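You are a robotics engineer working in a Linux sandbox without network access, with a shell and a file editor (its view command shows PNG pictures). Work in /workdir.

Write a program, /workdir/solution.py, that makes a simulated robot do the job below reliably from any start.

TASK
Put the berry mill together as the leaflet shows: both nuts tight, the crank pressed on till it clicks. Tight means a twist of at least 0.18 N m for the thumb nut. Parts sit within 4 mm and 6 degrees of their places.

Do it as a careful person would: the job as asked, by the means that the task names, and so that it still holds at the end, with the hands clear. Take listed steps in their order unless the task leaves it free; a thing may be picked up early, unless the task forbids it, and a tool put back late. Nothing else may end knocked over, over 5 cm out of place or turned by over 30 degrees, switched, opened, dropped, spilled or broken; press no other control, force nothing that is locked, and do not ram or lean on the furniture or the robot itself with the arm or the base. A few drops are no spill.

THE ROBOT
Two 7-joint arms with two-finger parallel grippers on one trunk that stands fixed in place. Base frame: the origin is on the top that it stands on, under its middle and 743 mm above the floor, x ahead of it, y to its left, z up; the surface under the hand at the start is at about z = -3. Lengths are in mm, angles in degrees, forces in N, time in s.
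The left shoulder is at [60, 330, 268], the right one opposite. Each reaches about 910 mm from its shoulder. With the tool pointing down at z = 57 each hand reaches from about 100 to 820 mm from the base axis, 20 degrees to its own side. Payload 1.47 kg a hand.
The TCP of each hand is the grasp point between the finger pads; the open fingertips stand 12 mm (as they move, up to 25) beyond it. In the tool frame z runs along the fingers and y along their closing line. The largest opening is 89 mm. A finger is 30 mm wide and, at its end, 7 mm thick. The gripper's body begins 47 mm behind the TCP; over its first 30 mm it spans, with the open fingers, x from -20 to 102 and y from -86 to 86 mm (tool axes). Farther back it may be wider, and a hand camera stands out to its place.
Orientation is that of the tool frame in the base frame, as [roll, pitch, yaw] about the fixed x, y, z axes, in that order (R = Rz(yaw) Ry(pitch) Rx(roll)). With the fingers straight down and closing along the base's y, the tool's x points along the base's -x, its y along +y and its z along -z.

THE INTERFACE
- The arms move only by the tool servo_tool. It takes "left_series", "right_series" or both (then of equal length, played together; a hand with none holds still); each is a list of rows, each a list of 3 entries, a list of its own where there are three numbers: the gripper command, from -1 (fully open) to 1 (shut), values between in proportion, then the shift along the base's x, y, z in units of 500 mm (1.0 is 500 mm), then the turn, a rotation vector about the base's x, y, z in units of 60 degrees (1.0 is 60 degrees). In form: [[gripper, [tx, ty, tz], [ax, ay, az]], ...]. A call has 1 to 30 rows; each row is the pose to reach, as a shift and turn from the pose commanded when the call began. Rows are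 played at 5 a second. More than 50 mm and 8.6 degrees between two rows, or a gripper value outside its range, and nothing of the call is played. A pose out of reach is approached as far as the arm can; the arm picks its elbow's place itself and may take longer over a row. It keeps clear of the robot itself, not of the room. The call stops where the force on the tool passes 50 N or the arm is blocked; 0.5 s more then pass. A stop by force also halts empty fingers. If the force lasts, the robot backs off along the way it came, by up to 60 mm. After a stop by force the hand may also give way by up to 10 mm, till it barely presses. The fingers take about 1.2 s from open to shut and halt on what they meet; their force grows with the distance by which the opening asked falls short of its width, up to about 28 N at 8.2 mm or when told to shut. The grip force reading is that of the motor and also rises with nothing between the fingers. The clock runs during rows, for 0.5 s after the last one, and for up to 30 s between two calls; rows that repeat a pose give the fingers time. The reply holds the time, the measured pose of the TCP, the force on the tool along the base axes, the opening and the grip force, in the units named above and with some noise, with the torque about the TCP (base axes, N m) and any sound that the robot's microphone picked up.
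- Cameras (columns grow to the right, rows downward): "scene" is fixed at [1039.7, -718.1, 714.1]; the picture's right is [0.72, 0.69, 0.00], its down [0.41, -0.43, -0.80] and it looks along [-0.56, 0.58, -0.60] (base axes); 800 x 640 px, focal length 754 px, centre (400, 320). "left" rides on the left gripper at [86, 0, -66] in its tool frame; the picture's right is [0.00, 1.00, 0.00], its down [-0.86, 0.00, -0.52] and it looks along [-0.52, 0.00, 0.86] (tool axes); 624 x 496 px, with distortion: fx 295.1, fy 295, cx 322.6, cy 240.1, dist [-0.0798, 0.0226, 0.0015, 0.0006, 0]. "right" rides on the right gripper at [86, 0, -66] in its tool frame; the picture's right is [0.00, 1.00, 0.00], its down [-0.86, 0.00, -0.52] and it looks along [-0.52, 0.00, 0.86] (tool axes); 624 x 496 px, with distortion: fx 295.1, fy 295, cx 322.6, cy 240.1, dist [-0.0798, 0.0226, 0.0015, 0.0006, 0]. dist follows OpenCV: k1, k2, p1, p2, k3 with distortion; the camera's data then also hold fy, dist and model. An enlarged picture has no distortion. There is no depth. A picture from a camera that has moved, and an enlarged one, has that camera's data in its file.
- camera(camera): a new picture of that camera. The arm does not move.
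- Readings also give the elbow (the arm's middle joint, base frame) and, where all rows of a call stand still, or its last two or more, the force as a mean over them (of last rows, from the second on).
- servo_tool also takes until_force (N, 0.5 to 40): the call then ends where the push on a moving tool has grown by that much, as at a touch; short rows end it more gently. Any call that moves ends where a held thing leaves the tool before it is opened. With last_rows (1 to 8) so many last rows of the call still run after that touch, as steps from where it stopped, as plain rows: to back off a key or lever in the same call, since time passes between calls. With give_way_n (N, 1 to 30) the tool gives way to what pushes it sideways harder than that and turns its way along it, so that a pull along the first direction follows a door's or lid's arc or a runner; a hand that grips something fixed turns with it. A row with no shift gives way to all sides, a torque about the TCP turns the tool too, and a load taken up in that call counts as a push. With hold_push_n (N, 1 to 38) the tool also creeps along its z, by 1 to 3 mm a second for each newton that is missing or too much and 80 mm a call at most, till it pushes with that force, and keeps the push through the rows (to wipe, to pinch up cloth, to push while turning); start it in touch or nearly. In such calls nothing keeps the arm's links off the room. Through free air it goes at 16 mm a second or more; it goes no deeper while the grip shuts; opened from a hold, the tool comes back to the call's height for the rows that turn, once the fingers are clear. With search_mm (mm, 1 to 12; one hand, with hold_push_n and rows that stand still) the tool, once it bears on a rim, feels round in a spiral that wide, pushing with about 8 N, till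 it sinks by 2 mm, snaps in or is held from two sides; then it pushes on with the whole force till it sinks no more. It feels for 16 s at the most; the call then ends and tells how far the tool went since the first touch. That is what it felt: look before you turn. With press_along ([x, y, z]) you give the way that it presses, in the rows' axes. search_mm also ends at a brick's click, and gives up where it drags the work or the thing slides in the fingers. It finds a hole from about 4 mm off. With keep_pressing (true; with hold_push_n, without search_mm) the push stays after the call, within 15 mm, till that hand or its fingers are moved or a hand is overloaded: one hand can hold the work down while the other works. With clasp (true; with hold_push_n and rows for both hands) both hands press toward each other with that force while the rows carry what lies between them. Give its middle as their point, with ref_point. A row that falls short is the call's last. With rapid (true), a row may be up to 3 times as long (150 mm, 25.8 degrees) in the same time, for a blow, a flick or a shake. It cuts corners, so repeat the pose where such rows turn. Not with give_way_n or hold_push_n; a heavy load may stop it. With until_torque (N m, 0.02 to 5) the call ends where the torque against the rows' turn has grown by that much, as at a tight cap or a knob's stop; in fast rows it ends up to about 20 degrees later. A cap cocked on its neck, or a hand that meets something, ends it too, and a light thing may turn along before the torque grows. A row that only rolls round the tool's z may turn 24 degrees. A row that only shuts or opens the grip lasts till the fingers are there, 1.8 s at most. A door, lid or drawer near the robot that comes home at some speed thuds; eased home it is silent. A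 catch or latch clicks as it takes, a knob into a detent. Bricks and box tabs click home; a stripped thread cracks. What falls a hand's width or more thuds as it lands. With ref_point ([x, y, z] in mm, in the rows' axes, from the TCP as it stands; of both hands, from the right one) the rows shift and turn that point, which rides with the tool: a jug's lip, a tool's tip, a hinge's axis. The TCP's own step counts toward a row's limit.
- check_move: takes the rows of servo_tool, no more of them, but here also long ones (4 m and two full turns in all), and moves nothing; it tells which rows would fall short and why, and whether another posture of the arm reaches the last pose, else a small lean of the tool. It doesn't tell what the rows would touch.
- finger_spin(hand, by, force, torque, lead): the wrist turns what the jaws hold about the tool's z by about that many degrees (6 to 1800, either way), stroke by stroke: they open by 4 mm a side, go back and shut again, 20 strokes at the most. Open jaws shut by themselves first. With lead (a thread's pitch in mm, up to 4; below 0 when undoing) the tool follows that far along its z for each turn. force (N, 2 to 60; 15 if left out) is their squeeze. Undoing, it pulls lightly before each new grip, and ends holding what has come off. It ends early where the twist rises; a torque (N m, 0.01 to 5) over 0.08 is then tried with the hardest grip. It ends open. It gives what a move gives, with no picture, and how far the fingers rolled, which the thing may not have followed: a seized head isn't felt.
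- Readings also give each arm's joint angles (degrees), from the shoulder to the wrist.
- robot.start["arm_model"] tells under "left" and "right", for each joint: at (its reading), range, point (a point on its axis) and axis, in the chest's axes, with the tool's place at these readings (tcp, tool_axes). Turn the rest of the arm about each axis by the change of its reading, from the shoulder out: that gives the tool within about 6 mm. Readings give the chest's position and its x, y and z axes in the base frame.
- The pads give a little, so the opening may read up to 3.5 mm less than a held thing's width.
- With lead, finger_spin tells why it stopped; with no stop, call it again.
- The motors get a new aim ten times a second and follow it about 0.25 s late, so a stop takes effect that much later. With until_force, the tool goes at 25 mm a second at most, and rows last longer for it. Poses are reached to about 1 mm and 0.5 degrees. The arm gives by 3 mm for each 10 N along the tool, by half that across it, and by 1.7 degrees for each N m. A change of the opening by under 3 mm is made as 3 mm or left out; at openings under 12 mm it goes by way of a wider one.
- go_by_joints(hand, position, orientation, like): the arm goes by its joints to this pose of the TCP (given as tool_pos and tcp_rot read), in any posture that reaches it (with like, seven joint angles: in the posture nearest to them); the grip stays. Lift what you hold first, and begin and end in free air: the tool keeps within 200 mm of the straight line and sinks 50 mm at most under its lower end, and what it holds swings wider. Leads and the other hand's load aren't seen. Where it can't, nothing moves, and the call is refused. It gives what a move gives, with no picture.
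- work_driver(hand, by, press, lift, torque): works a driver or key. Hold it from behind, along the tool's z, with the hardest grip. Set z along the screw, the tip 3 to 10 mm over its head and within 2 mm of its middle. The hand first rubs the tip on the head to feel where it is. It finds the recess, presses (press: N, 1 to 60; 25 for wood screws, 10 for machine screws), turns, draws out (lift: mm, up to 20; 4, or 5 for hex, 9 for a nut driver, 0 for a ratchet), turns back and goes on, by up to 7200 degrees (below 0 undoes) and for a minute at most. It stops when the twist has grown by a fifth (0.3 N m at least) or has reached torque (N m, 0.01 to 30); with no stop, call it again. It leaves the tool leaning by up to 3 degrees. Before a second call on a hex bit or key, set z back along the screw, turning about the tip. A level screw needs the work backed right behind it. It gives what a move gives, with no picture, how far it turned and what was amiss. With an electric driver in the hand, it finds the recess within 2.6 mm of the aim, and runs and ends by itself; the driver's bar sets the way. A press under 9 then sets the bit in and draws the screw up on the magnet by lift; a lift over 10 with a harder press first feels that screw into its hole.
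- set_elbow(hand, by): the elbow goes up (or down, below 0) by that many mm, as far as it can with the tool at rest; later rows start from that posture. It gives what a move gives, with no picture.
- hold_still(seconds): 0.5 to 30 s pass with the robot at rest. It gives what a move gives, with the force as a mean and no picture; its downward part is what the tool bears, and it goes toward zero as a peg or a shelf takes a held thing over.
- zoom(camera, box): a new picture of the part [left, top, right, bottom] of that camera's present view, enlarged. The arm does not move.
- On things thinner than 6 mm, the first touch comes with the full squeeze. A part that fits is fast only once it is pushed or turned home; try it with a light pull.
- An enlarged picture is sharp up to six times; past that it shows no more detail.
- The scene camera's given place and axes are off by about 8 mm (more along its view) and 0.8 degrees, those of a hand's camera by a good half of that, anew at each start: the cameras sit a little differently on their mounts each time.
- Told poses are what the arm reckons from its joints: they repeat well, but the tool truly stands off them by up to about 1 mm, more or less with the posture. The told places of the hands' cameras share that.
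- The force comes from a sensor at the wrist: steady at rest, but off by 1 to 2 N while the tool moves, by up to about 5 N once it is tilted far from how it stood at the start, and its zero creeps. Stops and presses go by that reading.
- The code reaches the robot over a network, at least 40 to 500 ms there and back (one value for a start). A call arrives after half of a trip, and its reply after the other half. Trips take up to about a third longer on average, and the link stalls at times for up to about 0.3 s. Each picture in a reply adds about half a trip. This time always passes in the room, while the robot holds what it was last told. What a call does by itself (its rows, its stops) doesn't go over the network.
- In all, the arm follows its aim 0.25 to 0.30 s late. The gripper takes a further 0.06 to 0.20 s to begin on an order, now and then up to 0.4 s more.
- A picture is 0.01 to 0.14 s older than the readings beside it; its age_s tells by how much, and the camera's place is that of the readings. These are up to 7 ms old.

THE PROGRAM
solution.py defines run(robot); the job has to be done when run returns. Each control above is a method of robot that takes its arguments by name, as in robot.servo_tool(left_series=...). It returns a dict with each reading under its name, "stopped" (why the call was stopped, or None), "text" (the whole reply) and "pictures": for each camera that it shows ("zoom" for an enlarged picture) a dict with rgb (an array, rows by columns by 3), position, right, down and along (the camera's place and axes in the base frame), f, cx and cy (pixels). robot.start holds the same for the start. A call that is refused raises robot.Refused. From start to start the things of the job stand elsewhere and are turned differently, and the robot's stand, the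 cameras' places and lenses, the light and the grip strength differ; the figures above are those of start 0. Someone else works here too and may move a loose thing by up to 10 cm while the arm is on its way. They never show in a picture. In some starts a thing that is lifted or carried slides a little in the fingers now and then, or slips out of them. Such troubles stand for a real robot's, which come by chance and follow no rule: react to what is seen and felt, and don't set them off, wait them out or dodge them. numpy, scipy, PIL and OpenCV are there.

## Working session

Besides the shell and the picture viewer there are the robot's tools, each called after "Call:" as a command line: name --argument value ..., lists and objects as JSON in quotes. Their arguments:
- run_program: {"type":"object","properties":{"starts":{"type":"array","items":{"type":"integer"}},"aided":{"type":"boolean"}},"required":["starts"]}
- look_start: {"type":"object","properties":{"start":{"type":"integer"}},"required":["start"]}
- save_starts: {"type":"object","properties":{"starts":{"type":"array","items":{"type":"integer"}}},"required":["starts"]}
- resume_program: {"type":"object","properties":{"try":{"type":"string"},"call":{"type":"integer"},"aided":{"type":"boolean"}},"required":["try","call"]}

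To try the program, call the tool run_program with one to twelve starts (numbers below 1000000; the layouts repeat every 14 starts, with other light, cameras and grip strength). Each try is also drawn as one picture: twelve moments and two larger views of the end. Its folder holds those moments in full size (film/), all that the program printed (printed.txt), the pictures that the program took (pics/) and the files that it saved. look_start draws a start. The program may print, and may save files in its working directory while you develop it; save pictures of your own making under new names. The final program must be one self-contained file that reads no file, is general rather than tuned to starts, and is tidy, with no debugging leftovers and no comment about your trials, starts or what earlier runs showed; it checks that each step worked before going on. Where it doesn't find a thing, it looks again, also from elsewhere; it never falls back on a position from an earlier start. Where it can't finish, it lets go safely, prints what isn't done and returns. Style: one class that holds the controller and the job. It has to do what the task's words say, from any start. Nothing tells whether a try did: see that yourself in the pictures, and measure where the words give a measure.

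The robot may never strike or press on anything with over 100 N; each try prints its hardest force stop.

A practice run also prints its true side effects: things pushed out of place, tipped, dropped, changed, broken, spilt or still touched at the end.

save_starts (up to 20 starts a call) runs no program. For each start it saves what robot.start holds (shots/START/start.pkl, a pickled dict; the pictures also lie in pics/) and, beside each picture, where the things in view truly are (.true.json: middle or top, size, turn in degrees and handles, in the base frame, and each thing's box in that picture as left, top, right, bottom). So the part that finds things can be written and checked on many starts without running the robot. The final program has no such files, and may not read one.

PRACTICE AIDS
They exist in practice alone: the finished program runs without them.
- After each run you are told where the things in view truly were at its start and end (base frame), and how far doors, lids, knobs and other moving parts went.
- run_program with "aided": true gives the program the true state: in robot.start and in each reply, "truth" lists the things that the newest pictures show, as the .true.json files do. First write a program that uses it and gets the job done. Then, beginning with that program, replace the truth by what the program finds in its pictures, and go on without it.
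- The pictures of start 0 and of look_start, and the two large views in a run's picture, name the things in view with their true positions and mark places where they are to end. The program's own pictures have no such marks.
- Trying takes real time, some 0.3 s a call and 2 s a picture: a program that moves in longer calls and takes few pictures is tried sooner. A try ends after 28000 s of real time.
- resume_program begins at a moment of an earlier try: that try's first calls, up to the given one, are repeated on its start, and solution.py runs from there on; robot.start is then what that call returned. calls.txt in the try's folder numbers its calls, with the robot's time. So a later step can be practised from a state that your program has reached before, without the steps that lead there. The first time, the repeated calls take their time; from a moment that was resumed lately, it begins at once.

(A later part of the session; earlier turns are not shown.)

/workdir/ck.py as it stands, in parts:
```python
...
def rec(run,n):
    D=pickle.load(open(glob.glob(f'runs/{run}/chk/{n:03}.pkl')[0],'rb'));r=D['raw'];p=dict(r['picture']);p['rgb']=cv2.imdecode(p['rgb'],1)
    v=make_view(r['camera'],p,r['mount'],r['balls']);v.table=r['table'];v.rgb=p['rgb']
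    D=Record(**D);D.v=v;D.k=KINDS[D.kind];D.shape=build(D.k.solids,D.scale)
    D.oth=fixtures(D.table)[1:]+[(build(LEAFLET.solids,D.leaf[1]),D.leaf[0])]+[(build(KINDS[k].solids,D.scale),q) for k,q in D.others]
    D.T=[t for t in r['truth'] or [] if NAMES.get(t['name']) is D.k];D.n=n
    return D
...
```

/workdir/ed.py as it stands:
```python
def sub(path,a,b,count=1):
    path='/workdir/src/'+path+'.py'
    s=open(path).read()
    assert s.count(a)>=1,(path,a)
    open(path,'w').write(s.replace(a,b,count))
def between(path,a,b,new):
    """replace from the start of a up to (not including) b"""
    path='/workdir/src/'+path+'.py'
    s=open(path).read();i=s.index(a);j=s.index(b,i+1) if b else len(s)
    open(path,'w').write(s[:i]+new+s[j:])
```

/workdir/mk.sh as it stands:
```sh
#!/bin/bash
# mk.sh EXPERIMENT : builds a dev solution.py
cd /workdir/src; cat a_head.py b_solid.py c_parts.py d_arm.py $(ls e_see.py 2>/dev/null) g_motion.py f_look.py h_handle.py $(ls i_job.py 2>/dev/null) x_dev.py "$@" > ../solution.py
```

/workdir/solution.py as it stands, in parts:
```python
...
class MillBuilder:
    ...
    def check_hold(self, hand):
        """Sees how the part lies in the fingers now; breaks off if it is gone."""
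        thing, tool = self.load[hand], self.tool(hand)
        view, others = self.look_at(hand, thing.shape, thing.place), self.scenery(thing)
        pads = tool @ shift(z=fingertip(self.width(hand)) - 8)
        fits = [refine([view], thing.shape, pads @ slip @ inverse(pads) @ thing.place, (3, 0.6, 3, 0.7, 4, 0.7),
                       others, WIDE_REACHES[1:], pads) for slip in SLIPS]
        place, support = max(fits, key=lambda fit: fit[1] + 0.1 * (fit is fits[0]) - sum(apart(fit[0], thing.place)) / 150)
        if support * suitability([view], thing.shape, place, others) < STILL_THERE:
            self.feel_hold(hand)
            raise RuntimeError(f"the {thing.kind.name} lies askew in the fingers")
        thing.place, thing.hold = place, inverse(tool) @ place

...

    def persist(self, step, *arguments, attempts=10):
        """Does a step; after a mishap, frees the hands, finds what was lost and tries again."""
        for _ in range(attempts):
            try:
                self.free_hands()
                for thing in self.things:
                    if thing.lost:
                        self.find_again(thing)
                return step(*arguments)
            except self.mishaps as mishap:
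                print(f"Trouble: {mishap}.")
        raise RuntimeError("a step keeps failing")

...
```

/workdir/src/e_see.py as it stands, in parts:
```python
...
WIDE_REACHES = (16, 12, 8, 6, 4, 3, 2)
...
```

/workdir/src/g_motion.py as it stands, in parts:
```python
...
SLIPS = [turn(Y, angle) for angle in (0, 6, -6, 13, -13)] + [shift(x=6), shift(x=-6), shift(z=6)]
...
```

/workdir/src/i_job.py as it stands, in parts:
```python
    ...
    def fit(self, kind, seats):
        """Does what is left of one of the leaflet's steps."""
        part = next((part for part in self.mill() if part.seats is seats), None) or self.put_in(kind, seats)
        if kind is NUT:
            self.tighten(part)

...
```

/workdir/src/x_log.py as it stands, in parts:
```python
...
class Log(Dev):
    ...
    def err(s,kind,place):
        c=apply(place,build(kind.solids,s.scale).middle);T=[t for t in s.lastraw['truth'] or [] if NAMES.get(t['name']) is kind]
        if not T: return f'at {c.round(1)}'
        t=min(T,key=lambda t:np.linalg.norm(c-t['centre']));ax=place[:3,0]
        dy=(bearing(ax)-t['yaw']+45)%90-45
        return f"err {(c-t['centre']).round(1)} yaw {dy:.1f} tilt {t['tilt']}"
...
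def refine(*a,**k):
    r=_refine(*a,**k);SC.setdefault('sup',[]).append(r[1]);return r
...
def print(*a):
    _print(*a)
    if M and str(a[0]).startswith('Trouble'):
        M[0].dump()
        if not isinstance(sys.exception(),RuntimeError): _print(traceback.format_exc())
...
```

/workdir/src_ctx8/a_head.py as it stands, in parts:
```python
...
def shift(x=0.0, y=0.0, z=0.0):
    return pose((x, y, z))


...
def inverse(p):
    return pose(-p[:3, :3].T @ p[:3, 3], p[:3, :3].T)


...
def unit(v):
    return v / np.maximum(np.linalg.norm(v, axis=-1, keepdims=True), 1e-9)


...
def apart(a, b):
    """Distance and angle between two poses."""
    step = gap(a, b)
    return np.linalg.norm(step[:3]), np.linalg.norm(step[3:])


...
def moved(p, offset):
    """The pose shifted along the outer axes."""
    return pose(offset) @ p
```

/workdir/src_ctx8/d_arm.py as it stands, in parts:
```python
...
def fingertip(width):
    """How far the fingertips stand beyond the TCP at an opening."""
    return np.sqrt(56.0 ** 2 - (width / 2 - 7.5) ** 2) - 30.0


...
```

```bash
cd /workdir && cat src/x_log.py src/x_dev.py; cat ck.py
```

```text
import traceback,resource,sys
class Log(Dev):
    T=None;nchk=0
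    def call(s,control,**k):
        s.ncall=getattr(s,'ncall',0)+1;t=time.time()
        if s.now['time_s']-getattr(s,'tstep',0)>900: s.tstep=s.now['time_s'];raise TimeoutError('step too long')
        try: r=MillBuilder.call(s,control,**k)
        except s.robot.Refused as e: print(s.ncall,'REFUSED',control,e,np.round(k.get('position',0)),np.round(k.get('like',0)));raise
        except RuntimeError: s.line(control,k,s.now);raise
        s.simt=getattr(s,'simt',0)+time.time()-t
        if control!='zoom': s.line(control,k,r)
        return r
    def line(s,control,k,r):
        h=k.get('hand') or ('left' if 'left_series' in k else 'right')
        print(' .',s.ncall,control[:5],{a[:7]:(np.round(b,1).tolist() if isinstance(b,list) else b) for a,b in k.items() if 'series' not in a and a not in('position','orientation','like','hand')} or '','STOP' if r['stopped'] else '',h[0],r[h+'_tool_pos'],'F',r[h+'_force'],'w',r[h+'_grip_width'],'q',np.round(r[h+'_joint angles']).astype(int).tolist(),'DEV%d'%np.abs(s.joints(h)-k['like']).max() if 'like' in k and np.abs(s.joints(h)-k['like']).max()>6 else '',[l.split('; the commanded')[0].replace('the force on the tool changed by as much as was asked','touch') for l in r['text'].split('\n') if not l.startswith(('left','right','time','chest','stops so','fingers rolled','strokes'))] or '')
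    def look(s,camera,*a):
        v=MillBuilder.look(s,camera,*a);p=dict(s.now['pictures']['zoom']);p['rgb']=cv2.imencode('.png',p['rgb'])[1]
        s.lastraw=dict(camera=camera,picture=p,mount=s.mounts[camera],balls=np.vstack([s.figure(h,loaded=False) for h in HANDS]),table=v.table,truth=s.now.get('truth'),tool={h:s.tool(h) for h in HANDS},width={h:s.width(h) for h in HANDS},call=s.ncall)
        v.raw=s.lastraw;return v
    def err(s,kind,place):
        c=apply(place,build(kind.solids,s.scale).middle);T=[t for t in s.lastraw['truth'] or [] if NAMES.get(t['name']) is kind]
        if not T: return f'at {c.round(1)}'
        t=min(T,key=lambda t:np.linalg.norm(c-t['centre']));ax=place[:3,0]
        dy=(bearing(ax)-t['yaw']+45)%90-45
        return f"err {(c-t['centre']).round(1)} yaw {dy:.1f} tilt {t['tilt']}"
    def keep(s,tag,kind,before,after,without=None,**more):
        os.makedirs('chk',exist_ok=True);s.nchk+=1
        pickle.dump(dict(tag=tag,raw=s.lastraw,kind=kind.name,before=before,after=after,scale=s.scale,table=s.table,leaf=(s.leaflet.place,s.leaflet.scale),others=[(t.kind.name,t.place) for t in s.things if t is not without and not t.lost],**more),open(f'chk/{s.nchk:03}.pkl','wb'));return f'#{s.nchk}'
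    def wrap(s,name,hand,thing,*a):
        b=thing.place;SC.clear();res='ok'
        try: return getattr(MillBuilder,name)(s,hand,*a)
        except RuntimeError as e: res='FAIL '+str(e);raise
        finally: print(name,s.keep(name,thing.kind,b,thing.place,thing,hand=hand),thing.kind.name,res,'moved %.1f %.1f'%apart(b,thing.place),'sup',np.round(SC.get('sup',[]),2).tolist()[-6:],'agr',np.round(SC.get('agr',[0])[-1],2),s.err(thing.kind,thing.place))
    def sight(s,h,t,sp): return s.wrap('sight',h,t,t,sp)
    def check_hold(s,h): return s.wrap('check_hold',h,s.load[h])
    def go_round(s,*a):
        for h in MillBuilder.go_round(s,*a):
            if getattr(s,'seating',None): t=s.seating;SC.clear()
            try: yield h
            finally:
                if getattr(s,'seating',None): print('seatview',s.keep('seat',t.kind,t.place,t.place,t),'lost',t.lost,s.off(t))
    def off(s,t): return gap(np.eye(4),inverse(s.frame.place@s.sized(t.seats[len(t.seats)//2]))@t.place).round(1)
    def check_seat(s,t,h=None):
        s.seating=t
        try: r=MillBuilder.check_seat(s,t,h)
        finally: s.seating=None
        print('check_seat',t.kind.name,'ok' if r else 'FAIL','sup',np.round(SC.get('sup',[]),2).tolist()[-6:],'off',s.off(t),s.err(t.kind,t.place));return r
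    def check_neighbours(s,h):
        SC.clear()
        try: MillBuilder.check_neighbours(s,h)
        finally: print('neigh',s.keep('neigh',FRAME,s.frame.place,s.frame.place),[round(float(a),2) for a,b in SC.get('agr',[]) if b>.8])
    def candidates(s,kind,view,spot,*a):
        r=MillBuilder.candidates(s,kind,view,spot,*a)
        if view not in s.views: print('close',s.keep('close',kind,pose(spot),r[0].place if r else pose(spot),level=a[0]),kind.name,[(round(float(x.rating),2),x.flips) for x in r[:4]],s.err(kind,r[0].place) if r else spot.round())
        return r
    def examine(s,kind,guess,d):
        r=MillBuilder.examine(s,kind,guess,d)
        if r.place is not None and (d or r.rating<SURE): print('examine',s.keep('exam',kind,guess,r.place),kind.name,'%.2f'%r.rating,s.err(kind,r.place),'up',r.place[2,:3].round(2),'bottom %.1f'%(bottom(build(kind.solids,s.scale),r.place)-s.table))
        return r
    def glide(s,h,*a,**k):
        r=MillBuilder.glide(s,h,*a,**k)
        if r and 'falls short' in r: print('SHORT FAIL',h,np.round(apart(s.tool(h),a[-1]),1),a[-1][:3,3].round())
        return r
    def verdict(s):
        T={}
        for c in CAMERAS:
            s.look(c)
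            for t in s.now.get('truth') or []: T[t['name'],tuple(np.round(np.array(t['centre'])/10))]=t
        F=[t for t in T.values() if t['name']=='mill frame']
        if not F: return
        f=true_place(F[0],s.scale,0)[1];out=[]
        for t in T.values():
            k=NAMES.get(t['name'])
            if k and k.seats:
                c=apply(inverse(f),t['centre']);d=min((c-apply(s.sized(se),build(k.solids,s.scale).middle) for se in k.seats),key=np.linalg.norm)
                out.append(f"{k.name[:3]}{d.round().astype(int).tolist()}y{0 if k is NUT else (t['yaw']-F[0]['yaw']+45)%90-45:.0f}t{(t['tilt']+45)%90-45}".replace(' ','').replace('y0','').replace('t0',''))
        print('END',*out)
    def stand_clear(s):
        s.verdict();MillBuilder.stand_clear(s)
    def start_thread(s,h): r=MillBuilder.start_thread(s,h);print('thread',r);return r
    def stamp(s,*a): print('==',*a,'| call',getattr(s,'ncall',0),'t',s.now['time_s'],'real',int(time.time()-s.t0),'sim',int(getattr(s,'simt',0)),'cpu',int(time.process_time()),'MB',resource.getrusage(0).ru_maxrss//1024)
    def dump(s):
        st={k:v for k,v in s.__dict__.items() if k not in('robot','now','views','lastraw','mishaps')};st['now']={k:v for k,v in s.now.items() if k!='pictures'};st['raws']=[dict(v.raw,mount=s.mounts[v.camera],table=v.table) for v in s.views]
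        os.makedirs('st',exist_ok=True);Pk(open(f'st/{getattr(s,"ncall",0)}.pkl','wb')).dump((st,{c:{k:(v if k!='rgb' else np.zeros(v.shape[:2]+(0,))) for k,v in p.items()} for c,p in s.robot.start['pictures'].items()}))
    def persist(s,step,*a,**k):
        s.tstep=s.now['time_s']
        if step.__name__ not in('find_part','look_around'): s.stamp(step.__name__,a[0].name if a else '');s.dump()
        return MillBuilder.persist(s,step,*a,**k)
    def calibrate(s,*a):
        MillBuilder.calibrate(s,*a);print('calib table %.1f scale %.3f'%(s.table,s.scale),s.err(FRAME,s.frame.place),[(t['foot_top_z'][0],t['size'][0]/200) for t in s.lastraw['truth'] or [] if t['name']=='mill frame'])
    def begin(s,ways,**k):
        w=MillBuilder.begin(s,ways,**k);print('begin',w.hand,'cost %.1f'%w.cost,'open %.0f'%w.opening,'z',w.chain[-1][:3,2].round(2));return w
    def choose_site(s):
        r=MillBuilder.choose_site(s);print(f'SITE {s.frame.place[:2,3].round()},{bearing(s.frame.place[:3,0]):.0f}->'+(f'{r[:2,3].round()},{bearing(r[:3,0]):.0f}' if r is not None else 'none'));return r
    def lay(s,w): print('LAY',s.load[w.hand].kind.name,w.path.goal[:3,3].round(),w.path.goal[2,:3].round(1));MillBuilder.lay(s,w)
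KINDS={k.name:k for k in [*NAMES.values(),FULL_CRADLE]}
class Pk(pickle.Pickler):
    def persistent_id(s,o):
        if o is Record: return ('R',)
        if type(o) is list:
            for i,(k,se) in enumerate(STEPS):
                if o is se: return ('s',i)
        if type(o) is Record:
            for k in KINDS.values():
                if o is k: return ('k',k.name)
                if o in k.pinches: return ('g',k.name,k.pinches.index(o))
class Un(pickle.Unpickler):
    def persistent_load(s,p): return Record if p[0]=='R' else STEPS[p[1]][1] if p[0]=='s' else KINDS[p[1]] if p[0]=='k' else KINDS[p[1]].pinches[p[2]]
SC={}
_refine,_agreement=refine,agreement
def refine(*a,**k):
    r=_refine(*a,**k);SC.setdefault('sup',[]).append(r[1]);return r
def agreement(*a,**k):
    r=_agreement(*a,**k);SC.setdefault('agr',[]).append(r);return r
_print=print;M=[]
def print(*a):
    _print(*a)
    if M and str(a[0]).startswith('Trouble'):
        M[0].dump()
        if not isinstance(sys.exception(),RuntimeError): _print(traceback.format_exc())
def run(robot):
    m=Log(robot);m.t0=time.time();M.append(m)
    try: m.build_mill()
    except Exception: print(traceback.format_exc());builtins.print('CRASH')
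    m.stamp('end')

import pickle,time,builtins,os
_f=open('dev.txt' if os.path.exists('printed.txt') or 'runs' in os.getcwd() else '/dev/stdout','a') if 'runs' in os.getcwd() or os.path.exists('printed.txt') else __import__('sys').stdout
def print(*a): builtins.print(*a,file=_f,flush=True)
NAMES={'mill frame':FRAME,'juice pan':PAN,'long-shafted roller':LONG_ROLLER,'short-shafted roller':SHORT_ROLLER,'bearing cap':CAP,'thumb nut':NUT,'wooden hopper':HOPPER,'crank':CRANK,'roller cradle':CRADLE,'leaflet':LEAFLET}
def true_place(t,s,z0):
    k=NAMES[t['name']];c=np.array(t['centre'],float)
    sh=build(k.solids,s if k is not LEAFLET else t['size'][0]/420)
    R=turn(Z,t['yaw'])
    if k in(LONG_ROLLER,SHORT_ROLLER): R=turn(Z,t['yaw']+90)
    if k is CRANK: R=turn(Z,t['yaw']-90)@turn(X,90)
    return sh,moved(R,c-R[:3,:3]@sh.middle)
class Dev(MillBuilder):
    quiet=False
    def __init__(s,robot):
        cv2.setNumThreads(1)
        if 'left_tool_pos' not in robot.start: robot.start.update(robot.hold_still(seconds=.5))
        MillBuilder.__init__(s,robot)
    def call(s,control,**k):
        t=time.time()
        try: r=MillBuilder.call(s,control,**k)
        except s.robot.Refused as e: print('REFUSED',control,e,np.round(k.get('position',0)),np.round(k.get('like',0)));raise
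        h=k.get('hand') or ('left' if 'left_series' in k else 'right' if 'right_series' in k else getattr(s,'lasth','right'));s.lasth=h
        if 'left_tool_pos' in r and not s.quiet:
            print(control[:5],{a:(np.round(b).astype(int).tolist() if isinstance(b,list) else b) for a,b in k.items() if 'series' not in a and a not in('position','orientation','like','hand')},'STOP' if r['stopped'] else '',h[0],r[h+'_tool_pos'],r[h+'_tcp_rot'],'F',r[h+'_force'],'M',r[h+'_moment'],'w',r[h+'_grip_width'],r[h+'_grasp_force'],'q',np.round(r[h+'_joint angles']).astype(int).tolist(),[l for l in r['text'].split('\n') if not l.startswith(('left','right','time','chest'))])
        return r
    def look(s,camera,*a):
        v=MillBuilder.look(s,camera,*a);s.raw=getattr(s,'raw',[]);v.no=len(s.raw)
        s.raw.append(dict(camera=camera,picture=s.now['pictures']['zoom'],balls=np.vstack([s.figure(h,loaded=False) for h in HANDS]),truth=s.now.get('truth'),full=not a,tool={h:s.tool(h) for h in HANDS}));return v
    def truth(s,T):
        f=[t for t in T if t['name']=='mill frame'][0];s.scale=f['size'][0]/200;s.table=f['foot_top_z'][0]
        s.things=[]
        for t in T:
            sh,p=true_place(t,s.scale,s.table);s.things.append(Record(kind=NAMES[t['name']],shape=sh,place=p,seat=None,seats=None,hold=None,grip=None,lost=False,tried=[]))
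        s.frame=s.of(FRAME)[0];s.frame.seat=np.eye(4);s.things.sort(key=lambda t:t is not s.frame);s.room=fixtures(s.table)
        s.wall=shift(y=2000);s.floor=130
        for l in s.of(LEAFLET): s.room.append((build([box((-3000,3000),(100,400),(-800,2000),WHITE)]),l.place));s.wall=l.place@shift(y=100)
        for h in HANDS: s.choose_rest(h)
    def of(s,k): return [t for t in s.things if t.kind is k]
    def shot(s,h,tag,box=None):
        r=s.robot.zoom(camera=h,box=box) if box else s.robot.camera(camera=h)
        c=dict(list(r['pictures'].values())[0]);c['tag']=tag;c['hand']=h;c['tool']=s.tool(h) if h in HANDS else None;c['truth']=r.get('truth');c['width']=s.width(h) if h in HANDS else 0
        s.log=getattr(s,'log',[])+[c];pickle.dump(s.log,open('log.pkl','wb'));return c
    def zoomat(s,h,tag,P,rad):
        c=s.tool(h)@CAMERA_MOUNT if h in HANDS else None
        if h in HANDS: d=apply(inverse(c),P);f,cx,cy,W,H=285,322.6,240.1,624,496
        else:
            c=s.robot.start['pictures']['scene'];d=np.array([c['right'],c['down'],c['along']])@(P-np.array(c['position']));f,cx,cy,W,H=c['f'],400,320,800,640
        u,v=d[:2]/d[2]*f+[cx,cy];r=f*rad/d[2]
        return s.shot(h,tag,[int(max(0,u-r*1.25)),int(max(0,v-r)),int(min(W,u+r*1.25)),int(min(H,v+r))])
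    def tour(s,h,tag,P,rad,views):
        for az,el,d in views:
            T=looking_at(P,d,az,el);o=s.free_ways(h,[Record(chain=np.array([T]),opening=s.width(h),cost=0)],s.bodies())
            if not o: print('skip',tag,az,el);continue
            try: s.travel(h,o[0].joints[0])
            except RuntimeError as e: print(e);continue
            s.call('hold_still',seconds=.5);s.zoomat(h,tag,P,rad)
    def alltruth(s):
        T={}
        for c in('scene','left','right'):
            for t in s.robot.camera(camera=c)['truth']: T[t['name'],tuple(t['centre'])]=t
        return list(T.values())
exec(open('solution.py').read())
import sys,glob
from mont import mont
def rec(run,n):
    D=pickle.load(open(glob.glob(f'runs/{run}/chk/{n:03}.pkl')[0],'rb'));r=D['raw'];p=dict(r['picture']);p['rgb']=cv2.imdecode(p['rgb'],1)
    v=make_view(r['camera'],p,r['mount'],r['balls']);v.table=r['table'];v.rgb=p['rgb']
    D=Record(**D);D.v=v;D.k=KINDS[D.kind];D.shape=build(D.k.solids,D.scale)
    D.oth=fixtures(D.table)[1:]+[(build(LEAFLET.solids,D.leaf[1]),D.leaf[0])]+[(build(KINDS[k].solids,D.scale),q) for k,q in D.others]
    D.T=[t for t in r['truth'] or [] if NAMES.get(t['name']) is D.k];D.n=n
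    return D
def err(D,place):
    c=apply(place,D.shape.middle)
    return min((c-t['centre'] for t in D.T),key=np.linalg.norm).round(1) if D.T else None
def draw(v,bodies,others=()):
    im=np.sqrt(v.rgb[...,::-1]*255.).astype(np.uint8).copy()
    for sh,p in bodies:
        loc=inverse(v.place)@p;pts,n=edge_points(v,sh,loc,list(others),5.)
        for q in project(v,apply(loc,pts)): cv2.circle(im,(int(q[0]*8),int(q[1]*8)),7,(0,255,255),-1,shift=3)
    return im
if __name__=='__main__' and len(sys.argv)>2 and sys.argv[0]=='ck.py':
    ims=[]
    for n in sys.argv[2:]:
        D=rec(sys.argv[1],int(n.rstrip('br')));im=draw(D.v,[] if n[-1]=='r' else [(D.shape,D.before if n[-1]=='b' else D.after)],D.oth);cv2.putText(im,f'{n} {D.tag}',(4,20),0,.7,(255,255,0),2);ims.append(im)
    mont(ims,'v/a.png',2 if len(ims)<5 else 3,624 if len(ims)<5 else 450)
```

```bash
cd /workdir && cat src/c_parts.py; ls runs | tail -12
```

```text
# ------------------------------------------------------------------ parts
# Sizes are those of a mill with a 200 mm base; the common scale is measured at run time.
# The frame's x runs along the shafts toward the crank, and the pan enters from its -y.

USUAL_SCALE = 0.96
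POST_HEIGHT = 121.4
FRAME_MARKS = [box((-40, 40), (60.5, 68), (12.5, 23), BROWN), box((-80, -76), (-33.8, -13.7), (85.5, 121), RED)]


def frame_solids():
    solids = []
    for side in (-1, 1):
        wall = (48 * side, 76 * side)
        solids += [box(wall, (-58, 58), (12.5, 93.6), RED), rod(2, (62 * side, 0), 3, POST_HEIGHT, 141.5, STEEL, 12)]
        solids += [box(wall, span, (93.6, POST_HEIGHT), RED) for span in ((-58, -27.5), (-13.9, 13.9), (27.5, 58))]
        solids += [box((76 * side, 80 * side), (-13.7, 33.8), (85.5, 121), RED),
                   box((-48, 48), (43 * side, 58 * side), (82.4, 99), RED),
                   box((-48, 48), (55 * side, 58 * side), (99, 109.2), RED)]
    return solids + [box((-100, 100), (-75, 75), (0, 12.5), BROWN)] + FRAME_MARKS


def rounded(half_x, half_y, radius):
    angle = np.radians([90 * quarter + step for quarter in range(4) for step in (0, 45, 90)])
    signs = np.repeat([(1, 1), (-1, 1), (-1, -1), (1, -1)], 3, axis=0)
    return signs * (half_x - radius, half_y - radius) + radius * np.c_[np.cos(angle), np.sin(angle)]


def pan_solids():
    outer, inner = rounded(45, 65, 7), rounded(42.5, 62.5, 4.5)
    walls = [prism([outer[i], outer[i - 1], inner[i - 1], inner[i]], 2, 0, 35, WHITE, True)
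             for i in range(len(outer))]
    return walls + [prism(inner, 2, 0, 2.5, WHITE, True), box((-6.5, 6.5), (-91, -65), (16, 33), BLUE)]


def roller_solids(shaft_end, centre=(0, 0)):
    return [rod(0, centre, 18.2, -45.1, 45.1, WOOD), rod(0, centre, 5.5, -74, shaft_end, STEEL, 12)]


def cap_solids():
    legs = [box((-12.4, 12.4), (16.1 * side, 25.9 * side), (0, 14.8), BRASS) for side in (-1, 1)]
    return legs + [box((-13.85, 13.85), (-35.65, 35.65), (14.8, 26.5), BRASS), rod(2, (0, 0), 3.6, 14.78, 26.52, BLACK, 12)]


def nut_solids():
    return [rod(2, (0, 0), 12.25, 3, 15, BLACK), rod(2, (0, 0), 9, 0, 3, BLACK),
            rod(2, (0, 0), 4.1, -0.02, 15.02, HOLE, 12)]


def hopper_solids():
    solids = []
    for s in (-1, 1):
        solids += [prism([(-51.3, 24.9), (51.3, 24.9), (86, 89.5), (-86, 89.5)], 0, 38 * s, 46 * s, WOOD),
                   prism([(44.4 * s, 24.9), (51.3 * s, 24.9), (86 * s, 89.5), (77.6 * s, 89.5)], 0, -38, 38, WOOD),
                   box((-46, 46), (44.4 * s, 52.8 * s), (0, 24.9), WOOD)]
    return solids


def crank_solids():
    return [rod(0, (0, 0), 10.8, 0.3, 27, RED), box((17.3, 27), (-5.4, 5.4), (-70.3, -9), RED),
            rod(0, (0, -63.4), 10.8, 27.3, 85.3, WOOD)]


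def cradle_solids():
    return [box((-50, 50), (-65, 65), (0, 7.8), BROWN)]


def leaflet_solids():
    return [prism([(-96, 0), (-92, 0), (49, 265), (45, 265)], 0, -210, 210, WHITE),
            box((-210, 210), (-92, 96), (0, 2), WHITE)]


def grips(centres, closing, approach, width, depths, tilts, cost=0.0, low=False):
    """Ways to hold a part: the fingertips pass each centre by a depth, tilted about the closing line.
    A low part is held by the pads' lower corners, which keeps tilted fingers off the table."""
    closing, approach = unit(np.array(closing, float)), unit(np.array(approach, float))
    found = []
    for centre, depth, tilt, side in itertools.product(centres, depths, tilts, (1, -1)):
        along = turn(closing, tilt)[:3, :3] @ approach
        tips = np.array(centre) + depth * along - 12 * low * (approach - (approach @ along) * along)
        found.append(Record(rotation=np.c_[np.cross(side * closing, along), side * closing, along], width=width,
                            tips=tips, cost=cost + (depths[0] - depth) / 8))
    return found


def kind(name, solids, grips=(), pinches=(), faces=((-Z, 0),), twins=(0,), seats=(), way=(), feel=4.0,
         search=0.0, after=(), play=(3.3, 3.3, 0.7, 0.3, 0.3, 4.5), marks=()):
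    """A kind of thing.

    grips, pinches: ways to hold it for fitting, and further ways that serve to move it or turn it over.
    faces: the sides that it can lie on, each with the number of flips that it needs before fitting.
    twins: turns about its z that leave it the same.
    seats, way: its places in the frame, and the offsets by which it comes there.
    feel, search: how far past the way's end the hand feels for the seat, and with what push it gropes for it.
    after: moves in the tool's frame that the hand must be able to make there.
    play: how far it may be off its seat, along and about the seat's axes.
    marks: the solids that tell it from itself turned about.
    """
    return Record(name=name, solids=solids, grips=list(grips), pinches=list(grips) + list(pinches), faces=faces,
                  twins=twins, seats=list(seats), way=list(way), feel=feel, search=search, after=list(after),
                  play=np.array(play), marks=marks)


def roller(name, shaft_end, slot, drop, **more):
    return kind(name, roller_solids(shaft_end), grips([(0, 0, 0)], Y, -Z, 38, (7,), FAN[:5]),
                grips([(0, 0, 0)], Y, -Z, 38, (5,), FAN[5:])
                + grips([(x, 0, 0) for x in (-20, 0, 20)], Y, -Z, 38, (2,), FAN[:5], 1.5),
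                seats=[shift(0, slot, 99.6)], way=[(0, 0, 85), (0, 0, 45), (0, 0, drop)], feel=0.0, **more)


FAN = (0, 15, -15, 30, -30, 45, -45)
FAR = (30, -30, 45, -45, 60, -60, 70, -70)
ROUND = range(-180, 180, 15)
LEAN = np.array([0, -34.7, -64.6])
SLOPE = unit(np.array([0, 89.5, -33.2]))
STROKE = 170.0
FRAME = kind("frame", frame_solids(), grips([(x, 0, POST_HEIGHT) for x in (-64, 64)], X, -Z, 32, (32,), FAN[:5]),
             marks=FRAME_MARKS)
PAN = kind("pan", pan_solids(), grips([(0, -83, 24)], X, -Z, 13, (8, 4), (0, 10, 20, 30, 40, 50, -15, -30)),
           grips([(0, -83, 24)], X, -Z, 13, (6,), ROUND, 0.5) + grips([(0, -83, 24.5)], Z, Y, 17, (6,), ROUND, 0.5)
           + grips([(0, -80, 24)], X, Z, 13, (4,), FAR, 0.5, True)
           + grips([(x, y, 27) for x in (-43.7, 43.7) for y in (0, -35, 35)], X, -Z, 2.5, (10,), FAN, 2)
           + grips([(0, 63.7, 27)], Y, -Z, 2.5, (10,), FAN, 2),
           faces=((-Z, 0), (Y, 1), (Z, 2), (X, 2), (-X, 2)), seats=[shift(0, -4.5, 12.5)],
           way=[(0, -130, 80), (0, -130, 22), (0, -65, 22), (0, -30, 5), (0, 0, 5)], marks=pan_solids()[-1:])
SHORT_ROLLER = roller("short roller", 74, 21, 15, twins=(0, 180))
LONG_ROLLER = roller("long roller", 104, -21, 21, marks=[rod(0, (0, 0), 5.5, 80, 104, STEEL, 12)])
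CAP = kind("cap", cap_solids(),
           grips([(0, 0, 21)], X, -Z, 28, (4, 0), FAN) + grips([(0, 0, 21)], Y, -Z, 72, (4, 0), FAN[:5], 1),
           grips([(0, 0, 19)], X, -Z, 28, (3,), ROUND, 0.5) + grips([(0, 0, 20)], Y, -Z, 72, (4, 0), ROUND, 1)
           + grips([(0, 0, 20)], Y, Z, 72, (1,), FAR, 1, True),
           faces=((-Z, 0), (X, 1), (-X, 1), (Z, 2)), twins=(0, 180),
           seats=[shift(x, 0, 106.6) for x in (-62, 62)], way=[(0, 0, 85), (0, 0, 40), (0, 0, 0)], search=8)
NUT = kind("nut", nut_solids(), grips([(0, 0, 9)], X, -Z, 25.4, (5.5,), (0,)),
           [grip for side in (Z, -Z) for grip in grips([(0, 0, 9)], X, side, 25.4, (1,), FAR, low=True)]
           + grips([(0, 0, 9)], X, -Z, 25.4, (3,), ROUND, 0.5),
           faces=((-Z, 0), (Y, 1), (Z, 2)), twins=range(0, 360, 30),
           seats=[shift(x, 0, 133.1) for x in (-62, 62)], way=[(0, 0, 70), (0, 0, 30), (0, 0, 9)], search=6,
           after=[turn(Z, share * STROKE) for share in (0.3, 0.65, 1, 0.5, 0)], play=(3.3, 3.3, 9, 0.3, 0.3, 30))
HOPPER = kind("hopper", hopper_solids(),
              grips([(42, 0, 78)], X, -Z, 8, (14,), FAN)
              + grips([(42, y, 78) for y in (-40, 40)], X, -Z, 8, (14,), FAN, 1.5)
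              + grips([(0, 76, 78.5)], np.cross(X, LEAN), LEAN, 7, (14,), FAN, 1.5),
              grips([(42, 0, 36)], X, Z, 8, (14,), ROUND, 0.5) + grips([(0, 48.6, 10)], Y, Z, 8.4, (8,), ROUND, 1.5)
              + grips([(0, 79, 84)], np.cross(X, LEAN), LEAN, 7, (8,), FAR, 1.5),
              faces=((-Z, 0), (X, 1), (SLOPE, 1), (Z, 2)), twins=(0, 180),
              seats=[shift(0, 0, 100.3)], way=[(0, 0, 90), (0, 0, 50), (0, 0, 0)], search=5)
CRANK = kind("crank", crank_solids(),
             [grip for side in (Y, -Y) for grip in grips([(48, 0, -63.4)], Z, side, 22, (7, 4), FAN, low=True)],
             [grip for side in (Y, -Y) for grip in grips([(22.1, 0, -36)], X, side, 9.7, (4,), (0, *FAR), 0.5, True)
              + grips([(51.3, 0, -63.4)], X, side, 68.7, (4,), (0, *FAR), 1, True)],
             faces=((Y, 0), (-Y, 0)), seats=[shift(82, -21, 99.6) @ turn(X, angle) for angle in range(-90, 91, 15)],
             way=[(60, 0, 60), (45, 0, 0), (28, 0, 0), (0, 0, 0)], search=5, play=(13, 0.7, 0.7, 20, 9, 5))
FULL_CRADLE = kind("rollers", roller_solids(104, (-34.3, 26.8)) + roller_solids(74, (38, 26.8)) + cradle_solids(),
                   marks=[rod(0, (-34.3, 26.8), 5.5, 80, 104, STEEL, 12)])
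CRADLE = kind("cradle", cradle_solids(), twins=(0, 180))
IN_CRADLE = [(CRADLE, np.eye(4)), (LONG_ROLLER, shift(0, -34.3, 26.8)), (SHORT_ROLLER, shift(0, 38, 26.8))]
LEAFLET = kind("leaflet", leaflet_solids())
STEPS = [(PAN, PAN.seats), (SHORT_ROLLER, SHORT_ROLLER.seats), (LONG_ROLLER, LONG_ROLLER.seats),
         (CAP, CAP.seats[:1]), (CAP, CAP.seats[1:]), (NUT, NUT.seats[:1]), (NUT, NUT.seats[1:]),
         (HOPPER, HOPPER.seats), (CRANK, CRANK.seats)]
WORK_SPACE = [box((-135, 190), (-100, 100), (0, 100), ROBOT), box((-65, 65), (-280, 0), (0, 100), ROBOT)]
PRINTED = {44: (-107, 85), 120: (-154, -51, 51, 154), 196: (-154, -51, 51, 154)}  # its pictures, by height


031_start149
032_start148
036_start149
037_start140
037_start148
037_start151
037_start156
037_start157
037_start180
037_start186
037_start191
038_start191
```

```bash
cd /workdir && ./mk.sh x_log.py && cat > t70.py <<'EOF'
exec(open('ck.py').read())
import os
def hold(D,extra):
    tool=D.raw['tool'][D.hand];w=D.raw['width'][D.hand]
    pads=tool@shift(z=fingertip(w)-8)
    starts=[pads@slip@inverse(pads)@D.before for slip in SLIPS]
    down=unit(tool[2,1]*tool[:3,1]-Z)
    starts+=[moved(D.before,d*down) for d in extra]
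    fits=[refine([D.v],D.shape,s,(3,.6,3,.7,4,.7),D.oth,WIDE_REACHES[1:],pads) for s in starts]
    key=lambda fit: fit[1]+.1*(fit is fits[0])-sum(apart(fit[0],D.before))/150
    a=max(fits[:len(SLIPS)],key=key);b=max(fits,key=key)
    return a,b,fits
runs=sorted(glob.glob('runs/03[17]_start*'))[int(sys.argv[1])::2]
n=0
for r in runs:
    r=r[5:]
    for l in open(f'runs/{r}/dev.txt'):
        if l.startswith('check_hold'):
            k=int(l.split()[1][1:]);D=rec(r,k);a,b,f=hold(D,(12,18));n+=1
            ea,eb=err(D,a[0]),err(D,b[0])
            if ea is None: continue
            if a is not b or np.linalg.norm(ea)>6: print(r,k,D.kind,'old',ea,'%.2f'%a[1],'new',eb,'%.2f'%b[1],'ex',[('%.2f'%x[1],round(np.linalg.norm(err(D,x[0])))) for x in f[-2:]],flush=True)
print(n)
EOF
export OMP_NUM_THREADS=1 OPENBLAS_NUM_THREADS=1; (timeout 560 python t70.py 0 > o1.txt 2>&1 & timeout 560 python t70.py 1 > o2.txt 2>&1; wait); cat o1.txt o2.txt | cut -c1-170
```

```text
Traceback (most recent call last):
  File "/workdir/t70.py", line 22, in <module>
    if a is not b or np.linalg.norm(ea)>6: print(r,k,D.kind,'old',ea,'%.2f'%a[1],'new',eb,'%.2f'%b[1],'ex',[('%.2f'%x[1],round(np.linalg.norm(err(D,x[0])))) for x in f[-2
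                                           ~~~~~^^^^^^^^^^^^^^^^^^^^^^^^^^^^^^^^^^^^^^^^^^^^^^^^^^^^^^^^^^^^^^^^^^^^^^^^^^^^^^^^^^^^^^^^^^^^^^^^^^^^^^^^^^^^^^^^^^^^^^^^^^
TypeError: print() got an unexpected keyword argument 'flush'
Traceback (most recent call last):
  File "/workdir/t70.py", line 22, in <module>
    if a is not b or np.linalg.norm(ea)>6: print(r,k,D.kind,'old',ea,'%.2f'%a[1],'new',eb,'%.2f'%b[1],'ex',[('%.2f'%x[1],round(np.linalg.norm(err(D,x[0])))) for x in f[-2
                                           ~~~~~^^^^^^^^^^^^^^^^^^^^^^^^^^^^^^^^^^^^^^^^^^^^^^^^^^^^^^^^^^^^^^^^^^^^^^^^^^^^^^^^^^^^^^^^^^^^^^^^^^^^^^^^^^^^^^^^^^^^^^^^^^
TypeError: print() got an unexpected keyword argument 'flush'
```

```bash
cd /workdir && sed -i 's/,flush=True)/)/' t70.py; export OMP_NUM_THREADS=1 OPENBLAS_NUM_THREADS=1; (timeout 560 python t70.py 0 > o1.txt 2>&1 & timeout 560 python t70.py 1 > o2.txt 2>&1; wait); cat o1.txt o2.txt | cut -c1-150
```

```text
037_start191 37 pan old [ 0.1 -0.4  5.5] 0.42 new [ 1.8 -1.8 -2.1] 0.68 ex [('0.68', 3), ('0.28', 8)]
037_start191 107 cap old [ 0.  -0.2 16.6] 0.22 new [ 0.1 -0.2 -0.1] 0.97 ex [('0.63', 6), ('0.97', 0)]
232
037_start186 13 pan old [-1.1 -0.4 17.4] 0.65 new [-1.1 -0.4 17.4] 0.65 ex [('0.81', 1), ('0.80', 1)]
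037_start186 15 pan old [ 0.3 -1.1 14.8] 0.53 new [ 0.4 -1.2  2.3] 0.80 ex [('0.80', 3), ('0.80', 1)]
037_start186 17 pan old [-0.  -1.3 15.3] 0.60 new [-0.  -0.9 -0.3] 0.82 ex [('0.82', 1), ('0.81', 1)]
037_start186 19 pan old [ 1.1 -1.1 14.2] 0.59 new [ 1.  -0.7 -0.1] 0.86 ex [('0.86', 1), ('0.85', 1)]
037_start186 21 pan old [ 0.3 -1.1 11.7] 0.57 new [ 0.4 -0.6 -0.4] 0.88 ex [('0.88', 1), ('0.88', 1)]
037_start186 23 pan old [ 0.6 -0.7  7.6] 0.60 new [ 0.5 -0.4 -0.2] 0.83 ex [('0.82', 1), ('0.83', 1)]
037_start186 25 pan old [ 0.2 -0.8  7.6] 0.60 new [ 0.1 -0.4 -0.7] 0.80 ex [('0.80', 1), ('0.74', 4)]
175
```

```bash
cd /workdir && cp -r src src_ctx9 && python - <<'EOF'
from ed import *
sub('f_look','''        fits = [refine([view], thing.shape, pads @ slip @ inverse(pads) @ thing.place, (3, 0.6, 3, 0.7, 4, 0.7),
                       others, WIDE_REACHES[1:], pads) for slip in SLIPS]
        place, support = max(fits, key=lambda fit: fit[1] + 0.1 * (fit is fits[0]) - sum(apart(fit[0], thing.place)) / 150)
''','''        starts = [pads @ slip @ inverse(pads) @ thing.place for slip in SLIPS]
        starts += [moved(thing.place, sag * (tool[2, 1] * tool[:3, 1] - Z)) for sag in (12, 18)]
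        fits = [refine([view], thing.shape, start, (3, 0.6, 3, 0.7, 4, 0.7), others, WIDE_REACHES[1:], pads)
                for start in starts]
        place, support = max(fits, key=lambda fit: (
            fit[1] + 0.1 * (fit is fits[0]) - sum(apart(fit[0], thing.place)) / 150))
''')
sub('i_job','attempts=10','attempts=14')
EOF
./mk.sh x_log.py && python -c "import ast;ast.parse(open('solution.py').read())"
```

```text
(no output)
```

Call:
run_program --starts '[200,201,202,203,204,205,206,209]' --aided true

```text
start 200: the program ran to its end; ended at 969 s after 437 calls; force stops 0; side effects: none; picture: runs/039_start200/film.png
truly, at the start (base frame, mm): mill frame middle [390.0, -177.0, 69.0], turned 30.0 degrees; juice pan middle [418.0, -416.0, 16.0], turned -27.0 degrees; long-shafted roller middle [140.0, -88.0, 25.0], turned -114.0 degrees; short-shafted roller middle [155.0, -17.0, 25.0], turned -114.0 degrees; bearing cap middle [317.0, 168.0, 13.0], turned -113.0 degrees; bearing cap middle [271.0, -2.0, 13.0], turned 38.0 degrees; wooden hopper middle [565.0, -656.0, 43.0], turned -133.0 degrees; thumb nut middle [292.0, 54.0, 7.0], turned -59.0 degrees; thumb nut middle [218.0, 144.0, 7.0], turned -16.0 degrees; crank middle [511.0, -287.0, 10.0], turned -54.0 degrees; leaflet middle [648.0, -6.0, 129.0], turned -45.0 degrees
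truly, at the end (base frame, mm): mill frame middle [390.0, -176.0, 69.0], turned 30.0 degrees; juice pan middle [397.0, -192.0, 31.0], turned 30.0 degrees; long-shafted roller middle [411.0, -188.0, 97.0], turned -60.0 degrees; short-shafted roller middle [380.0, -158.0, 97.0], turned 120.0 degrees; bearing cap middle [443.0, -145.0, 117.0], turned -150.0 degrees; bearing cap middle [338.0, -207.0, 117.0], turned 30.0 degrees; wooden hopper middle [390.0, -177.0, 141.0], turned -150.0 degrees; thumb nut middle [337.0, -207.0, 138.0], turned 34.0 degrees; crank middle [506.0, -133.0, 66.0], turned 121.0 degrees

start 201: the program ran to its end; ended at 1213 s after 544 calls; force stops 0; side effects: none; picture: runs/039_start201/film.png
truly, at the start (base frame, mm): mill frame middle [481.0, 83.0, 67.0], turned -165.0 degrees; juice pan middle [638.0, -198.0, 14.0], turned 61.0 degrees; long-shafted roller middle [237.0, -124.0, 23.0], turned -78.0 degrees; short-shafted roller middle [207.0, -57.0, 23.0], turned -78.0 degrees; bearing cap middle [474.0, -147.0, 10.0], turned -91.0 degrees; bearing cap middle [211.0, 90.0, 10.0], turned 61.0 degrees; wooden hopper middle [900.0, 121.0, 41.0], turned -137.0 degrees; thumb nut middle [424.0, 221.0, 5.0], turned -57.0 degrees; thumb nut middle [280.0, 162.0, 5.0], turned 53.0 degrees; crank middle [695.0, 223.0, 8.0], turned 5.0 degrees; leaflet middle [411.0, 362.0, 134.0], turned 2.0 degrees; roller cradle middle [215.0, -94.0, 7.0], turned 12.0 degrees
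truly, at the end (base frame, mm): mill frame middle [568.0, 47.0, 67.0], turned -155.0 degrees; juice pan middle [560.0, 63.0, 29.0], turned -155.0 degrees; long-shafted roller middle [547.0, 60.0, 96.0], turned 115.0 degrees; short-shafted roller middle [577.0, 29.0, 96.0], turned -65.0 degrees; bearing cap middle [624.0, 74.0, 116.0], turned -155.0 degrees; bearing cap middle [513.0, 21.0, 116.0], turned 25.0 degrees; wooden hopper middle [569.0, 47.0, 141.0], turned -155.0 degrees; thumb nut middle [624.0, 74.0, 138.0], turned -133.0 degrees; thumb nut middle [512.0, 21.0, 138.0], turned -70.0 degrees; crank middle [447.0, 12.0, 64.0], turned -64.0 degrees

start 202: the program ran to its end; ended at 1044 s after 432 calls; force stops 0; side effects: none; picture: runs/039_start202/film.png
truly, at the start (base frame, mm): mill frame middle [319.0, 249.0, 61.0], turned 177.0 degrees; juice pan middle [176.0, -64.0, 8.0], turned -81.0 degrees; long-shafted roller middle [215.0, 503.0, 17.0], turned 167.0 degrees; short-shafted roller middle [287.0, 501.0, 17.0], turned 167.0 degrees; bearing cap middle [552.0, 439.0, 4.0], turned -122.0 degrees; wooden hopper middle [428.0, -263.0, 35.0], turned 88.0 degrees; thumb nut middle [312.0, 390.0, -1.0], turned -174.0 degrees; thumb nut middle [410.0, 447.0, -1.0], turned 15.0 degrees; crank middle [383.0, -45.0, 1.0], turned -59.0 degrees; leaflet middle [568.0, 132.0, 131.0], turned -87.0 degrees; roller cradle middle [251.0, 509.0, 0.0], turned -103.0 degrees
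truly, at the end (base frame, mm): mill frame middle [322.0, 249.0, 61.0], turned 176.0 degrees; juice pan middle [322.0, 267.0, 23.0], turned 176.0 degrees; long-shafted roller middle [310.0, 271.0, 89.0], turned 86.0 degrees; short-shafted roller middle [319.0, 229.0, 89.0], turned 86.0 degrees; bearing cap middle [382.0, 245.0, 109.0], turned 176.0 degrees; bearing cap middle [260.0, 254.0, 109.0], turned 176.0 degrees; wooden hopper middle [323.0, 249.0, 133.0], turned -4.0 degrees; thumb nut middle [261.0, 254.0, 130.0], turned 163.0 degrees; thumb nut middle [383.0, 245.0, 130.0], turned 0.0 degrees; crank middle [200.0, 278.0, 58.0], turned 86.0 degrees; roller cradle middle [252.0, 509.0, 0.0], turned -103.0 degrees

start 203: the program ran to its end; ended at 1280 s after 518 calls; force stops 0; side effects: none; picture: runs/039_start203/film.png
truly, at the start (base frame, mm): mill frame middle [404.0, 14.0, 68.0], turned 46.0 degrees; juice pan middle [272.0, 144.0, 15.0], turned 46.0 degrees; long-shafted roller middle [508.0, 390.0, 25.0], turned 130.0 degrees; short-shafted roller middle [564.0, 345.0, 25.0], turned 130.0 degrees; bearing cap middle [347.0, 199.0, 12.0], turned 49.0 degrees; bearing cap middle [292.0, 366.0, 12.0], turned 59.0 degrees; wooden hopper middle [139.0, -83.0, 42.0], turned -51.0 degrees; thumb nut middle [519.0, 106.0, 6.0], turned -15.0 degrees; thumb nut middle [682.0, 445.0, 6.0], turned 26.0 degrees; crank middle [273.0, -129.0, 9.0], turned -141.0 degrees; leaflet middle [593.0, -99.0, 135.0], turned -137.0 degrees; roller cradle middle [540.0, 373.0, 8.0], turned -140.0 degrees
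truly, at the end (base frame, mm): mill frame middle [358.0, 106.0, 68.0], turned 41.0 degrees; juice pan middle [369.0, 93.0, 30.0], turned 41.0 degrees; long-shafted roller middle [381.0, 99.0, 96.0], turned -49.0 degrees; short-shafted roller middle [346.0, 123.0, 96.0], turned 131.0 degrees; bearing cap middle [313.0, 67.0, 116.0], turned 40.0 degrees; bearing cap middle [403.0, 146.0, 116.0], turned 41.0 degrees; wooden hopper middle [358.0, 107.0, 140.0], turned -139.0 degrees; thumb nut middle [404.0, 146.0, 137.0], turned -35.0 degrees; thumb nut middle [312.0, 67.0, 137.0], turned -70.0 degrees; crank middle [464.0, 171.0, 65.0], turned -52.0 degrees

start 204: the program ran to its end; ended at 1076 s after 500 calls; force stops 0; side effects: none; picture: runs/039_start204/film.png
truly, at the start (base frame, mm): mill frame middle [491.0, -247.0, 66.0], turned 8.0 degrees; juice pan middle [603.0, -43.0, 15.0], turned 129.0 degrees; long-shafted roller middle [277.0, -122.0, 24.0], turned -84.0 degrees; short-shafted roller middle [255.0, -56.0, 24.0], turned -84.0 degrees; bearing cap middle [412.0, -42.0, 12.0], turned -56.0 degrees; bearing cap middle [189.0, 75.0, 12.0], turned 18.0 degrees; wooden hopper middle [912.0, -210.0, 41.0], turned -112.0 degrees; thumb nut middle [329.0, -276.0, 6.0], turned -137.0 degrees; thumb nut middle [540.0, 95.0, 6.0], turned 21.0 degrees; crank middle [851.0, -69.0, 9.0], turned -6.0 degrees; leaflet middle [613.0, 232.0, 127.0], turned -7.0 degrees; roller cradle middle [259.0, -91.0, 8.0], turned 6.0 degrees
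truly, at the end (base frame, mm): mill frame middle [490.0, -247.0, 66.0], turned 8.0 degrees; juice pan middle [492.0, -264.0, 29.0], turned 8.0 degrees; long-shafted roller middle [505.0, -265.0, 93.0], turned -82.0 degrees; short-shafted roller middle [488.0, -227.0, 93.0], turned -82.0 degrees; bearing cap middle [431.0, -255.0, 113.0], turned 7.0 degrees; bearing cap middle [548.0, -238.0, 113.0], turned 8.0 degrees; wooden hopper middle [490.0, -248.0, 136.0], turned -172.0 degrees; thumb nut middle [548.0, -239.0, 133.0], turned 17.0 degrees; thumb nut middle [432.0, -255.0, 133.0], turned 176.0 degrees; crank middle [610.0, -251.0, 63.0], turned -84.0 degrees

start 205: the program ran to its end; ended at 1083 s after 493 calls; force stops 0; side effects: none; picture: runs/039_start205/film.png
truly, at the start (base frame, mm): mill frame middle [157.0, -66.0, 65.0], turned -108.0 degrees; juice pan middle [372.0, -201.0, 15.0], turned 122.0 degrees; long-shafted roller middle [189.0, 137.0, 24.0], turned -164.0 degrees; short-shafted roller middle [251.0, 169.0, 24.0], turned -164.0 degrees; bearing cap middle [337.0, 155.0, 11.0], turned -19.0 degrees; bearing cap middle [429.0, 63.0, 11.0], turned -158.0 degrees; wooden hopper middle [189.0, -540.0, 41.0], turned 178.0 degrees; thumb nut middle [489.0, -35.0, 6.0], turned 18.0 degrees; thumb nut middle [270.0, -113.0, 6.0], turned 98.0 degrees; crank middle [256.0, -379.0, 9.0], turned -74.0 degrees; roller cradle middle [216.0, 159.0, 8.0], turned -74.0 degrees; leaflet middle [620.0, -234.0, 131.0], turned -107.0 degrees
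truly, at the end (base frame, mm): mill frame middle [280.0, -99.0, 65.0], turned -119.0 degrees; juice pan middle [265.0, -90.0, 29.0], turned -119.0 degrees; long-shafted roller middle [257.0, -100.0, 93.0], turned 151.0 degrees; short-shafted roller middle [298.0, -107.0, 93.0], turned 151.0 degrees; bearing cap middle [252.0, -150.0, 112.0], turned 61.0 degrees; bearing cap middle [308.0, -48.0, 112.0], turned -119.0 degrees; wooden hopper middle [279.0, -99.0, 136.0], turned -119.0 degrees; thumb nut middle [251.0, -150.0, 133.0], turned -101.0 degrees; thumb nut middle [309.0, -47.0, 133.0], turned -38.0 degrees; crank middle [205.0, -193.0, 62.0], turned 150.0 degrees

start 206: the program ran to its end; ended at 1388 s after 515 calls; force stops 0; side effects: none; picture: runs/039_start206/film.png
truly, at the start (base frame, mm): mill frame middle [149.0, 70.0, 62.0], turned 106.0 degrees; juice pan middle [369.0, -387.0, 13.0], turned -92.0 degrees; long-shafted roller middle [198.0, 307.0, 21.0], turned -163.0 degrees; short-shafted roller middle [258.0, 341.0, 21.0], turned -163.0 degrees; bearing cap middle [379.0, 247.0, 9.0], turned -2.0 degrees; bearing cap middle [448.0, 198.0, 9.0], turned -134.0 degrees; wooden hopper middle [474.0, 23.0, 38.0], turned -51.0 degrees; thumb nut middle [524.0, 258.0, 4.0], turned -58.0 degrees; thumb nut middle [379.0, 579.0, 4.0], turned 138.0 degrees; crank middle [402.0, -217.0, 7.0], turned -107.0 degrees; leaflet middle [682.0, 114.0, 124.0], turned -83.0 degrees; roller cradle middle [224.0, 330.0, 6.0], turned -73.0 degrees
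truly, at the end (base frame, mm): mill frame middle [149.0, 70.0, 62.0], turned 106.0 degrees; juice pan middle [165.0, 74.0, 27.0], turned 106.0 degrees; short-shafted roller middle [131.0, 64.0, 89.0], turned -164.0 degrees; bearing cap middle [133.0, 124.0, 108.0], turned -75.0 degrees; bearing cap middle [165.0, 14.0, 108.0], turned -74.0 degrees; wooden hopper middle [150.0, 68.0, 131.0], turned -74.0 degrees; thumb nut middle [134.0, 125.0, 128.0], turned 172.0 degrees; thumb nut middle [165.0, 15.0, 128.0], turned 1.0 degrees; roller cradle middle [225.0, 330.0, 6.0], turned -73.0 degrees

start 209: the program ran to its end; ended at 1261 s after 570 calls; force stops 0; side effects: none; picture: runs/039_start209/film.png
truly, at the start (base frame, mm): mill frame middle [502.0, -193.0, 62.0], turned 142.0 degrees; juice pan middle [733.0, -144.0, 9.0], turned -28.0 degrees; long-shafted roller middle [174.0, -41.0, 18.0], turned -134.0 degrees; short-shafted roller middle [213.0, 22.0, 18.0], turned -134.0 degrees; bearing cap middle [444.0, 21.0, 5.0], turned -66.0 degrees; bearing cap middle [132.0, 190.0, 5.0], turned 105.0 degrees; wooden hopper middle [913.0, -158.0, 36.0], turned -163.0 degrees; thumb nut middle [592.0, 73.0, -1.0], turned -53.0 degrees; thumb nut middle [366.0, 7.0, -1.0], turned 44.0 degrees; crank middle [722.0, 21.0, 2.0], turned 1.0 degrees; leaflet middle [559.0, 248.0, 120.0], turned -18.0 degrees; roller cradle middle [187.0, -6.0, 1.0], turned -44.0 degrees
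truly, at the end (base frame, mm): mill frame middle [502.0, -193.0, 62.0], turned 142.0 degrees; juice pan middle [514.0, -180.0, 24.0], turned 143.0 degrees; long-shafted roller middle [505.0, -169.0, 91.0], turned 52.0 degrees; short-shafted roller middle [489.0, -210.0, 91.0], turned 52.0 degrees; bearing cap middle [551.0, -231.0, 111.0], turned -37.0 degrees; bearing cap middle [454.0, -156.0, 111.0], turned 140.0 degrees; wooden hopper middle [503.0, -193.0, 136.0], turned 142.0 degrees; thumb nut middle [453.0, -156.0, 133.0], turned 149.0 degrees; thumb nut middle [551.0, -231.0, 133.0], turned 31.0 degrees; crank middle [416.0, -100.0, 59.0], turned 51.0 degrees
```

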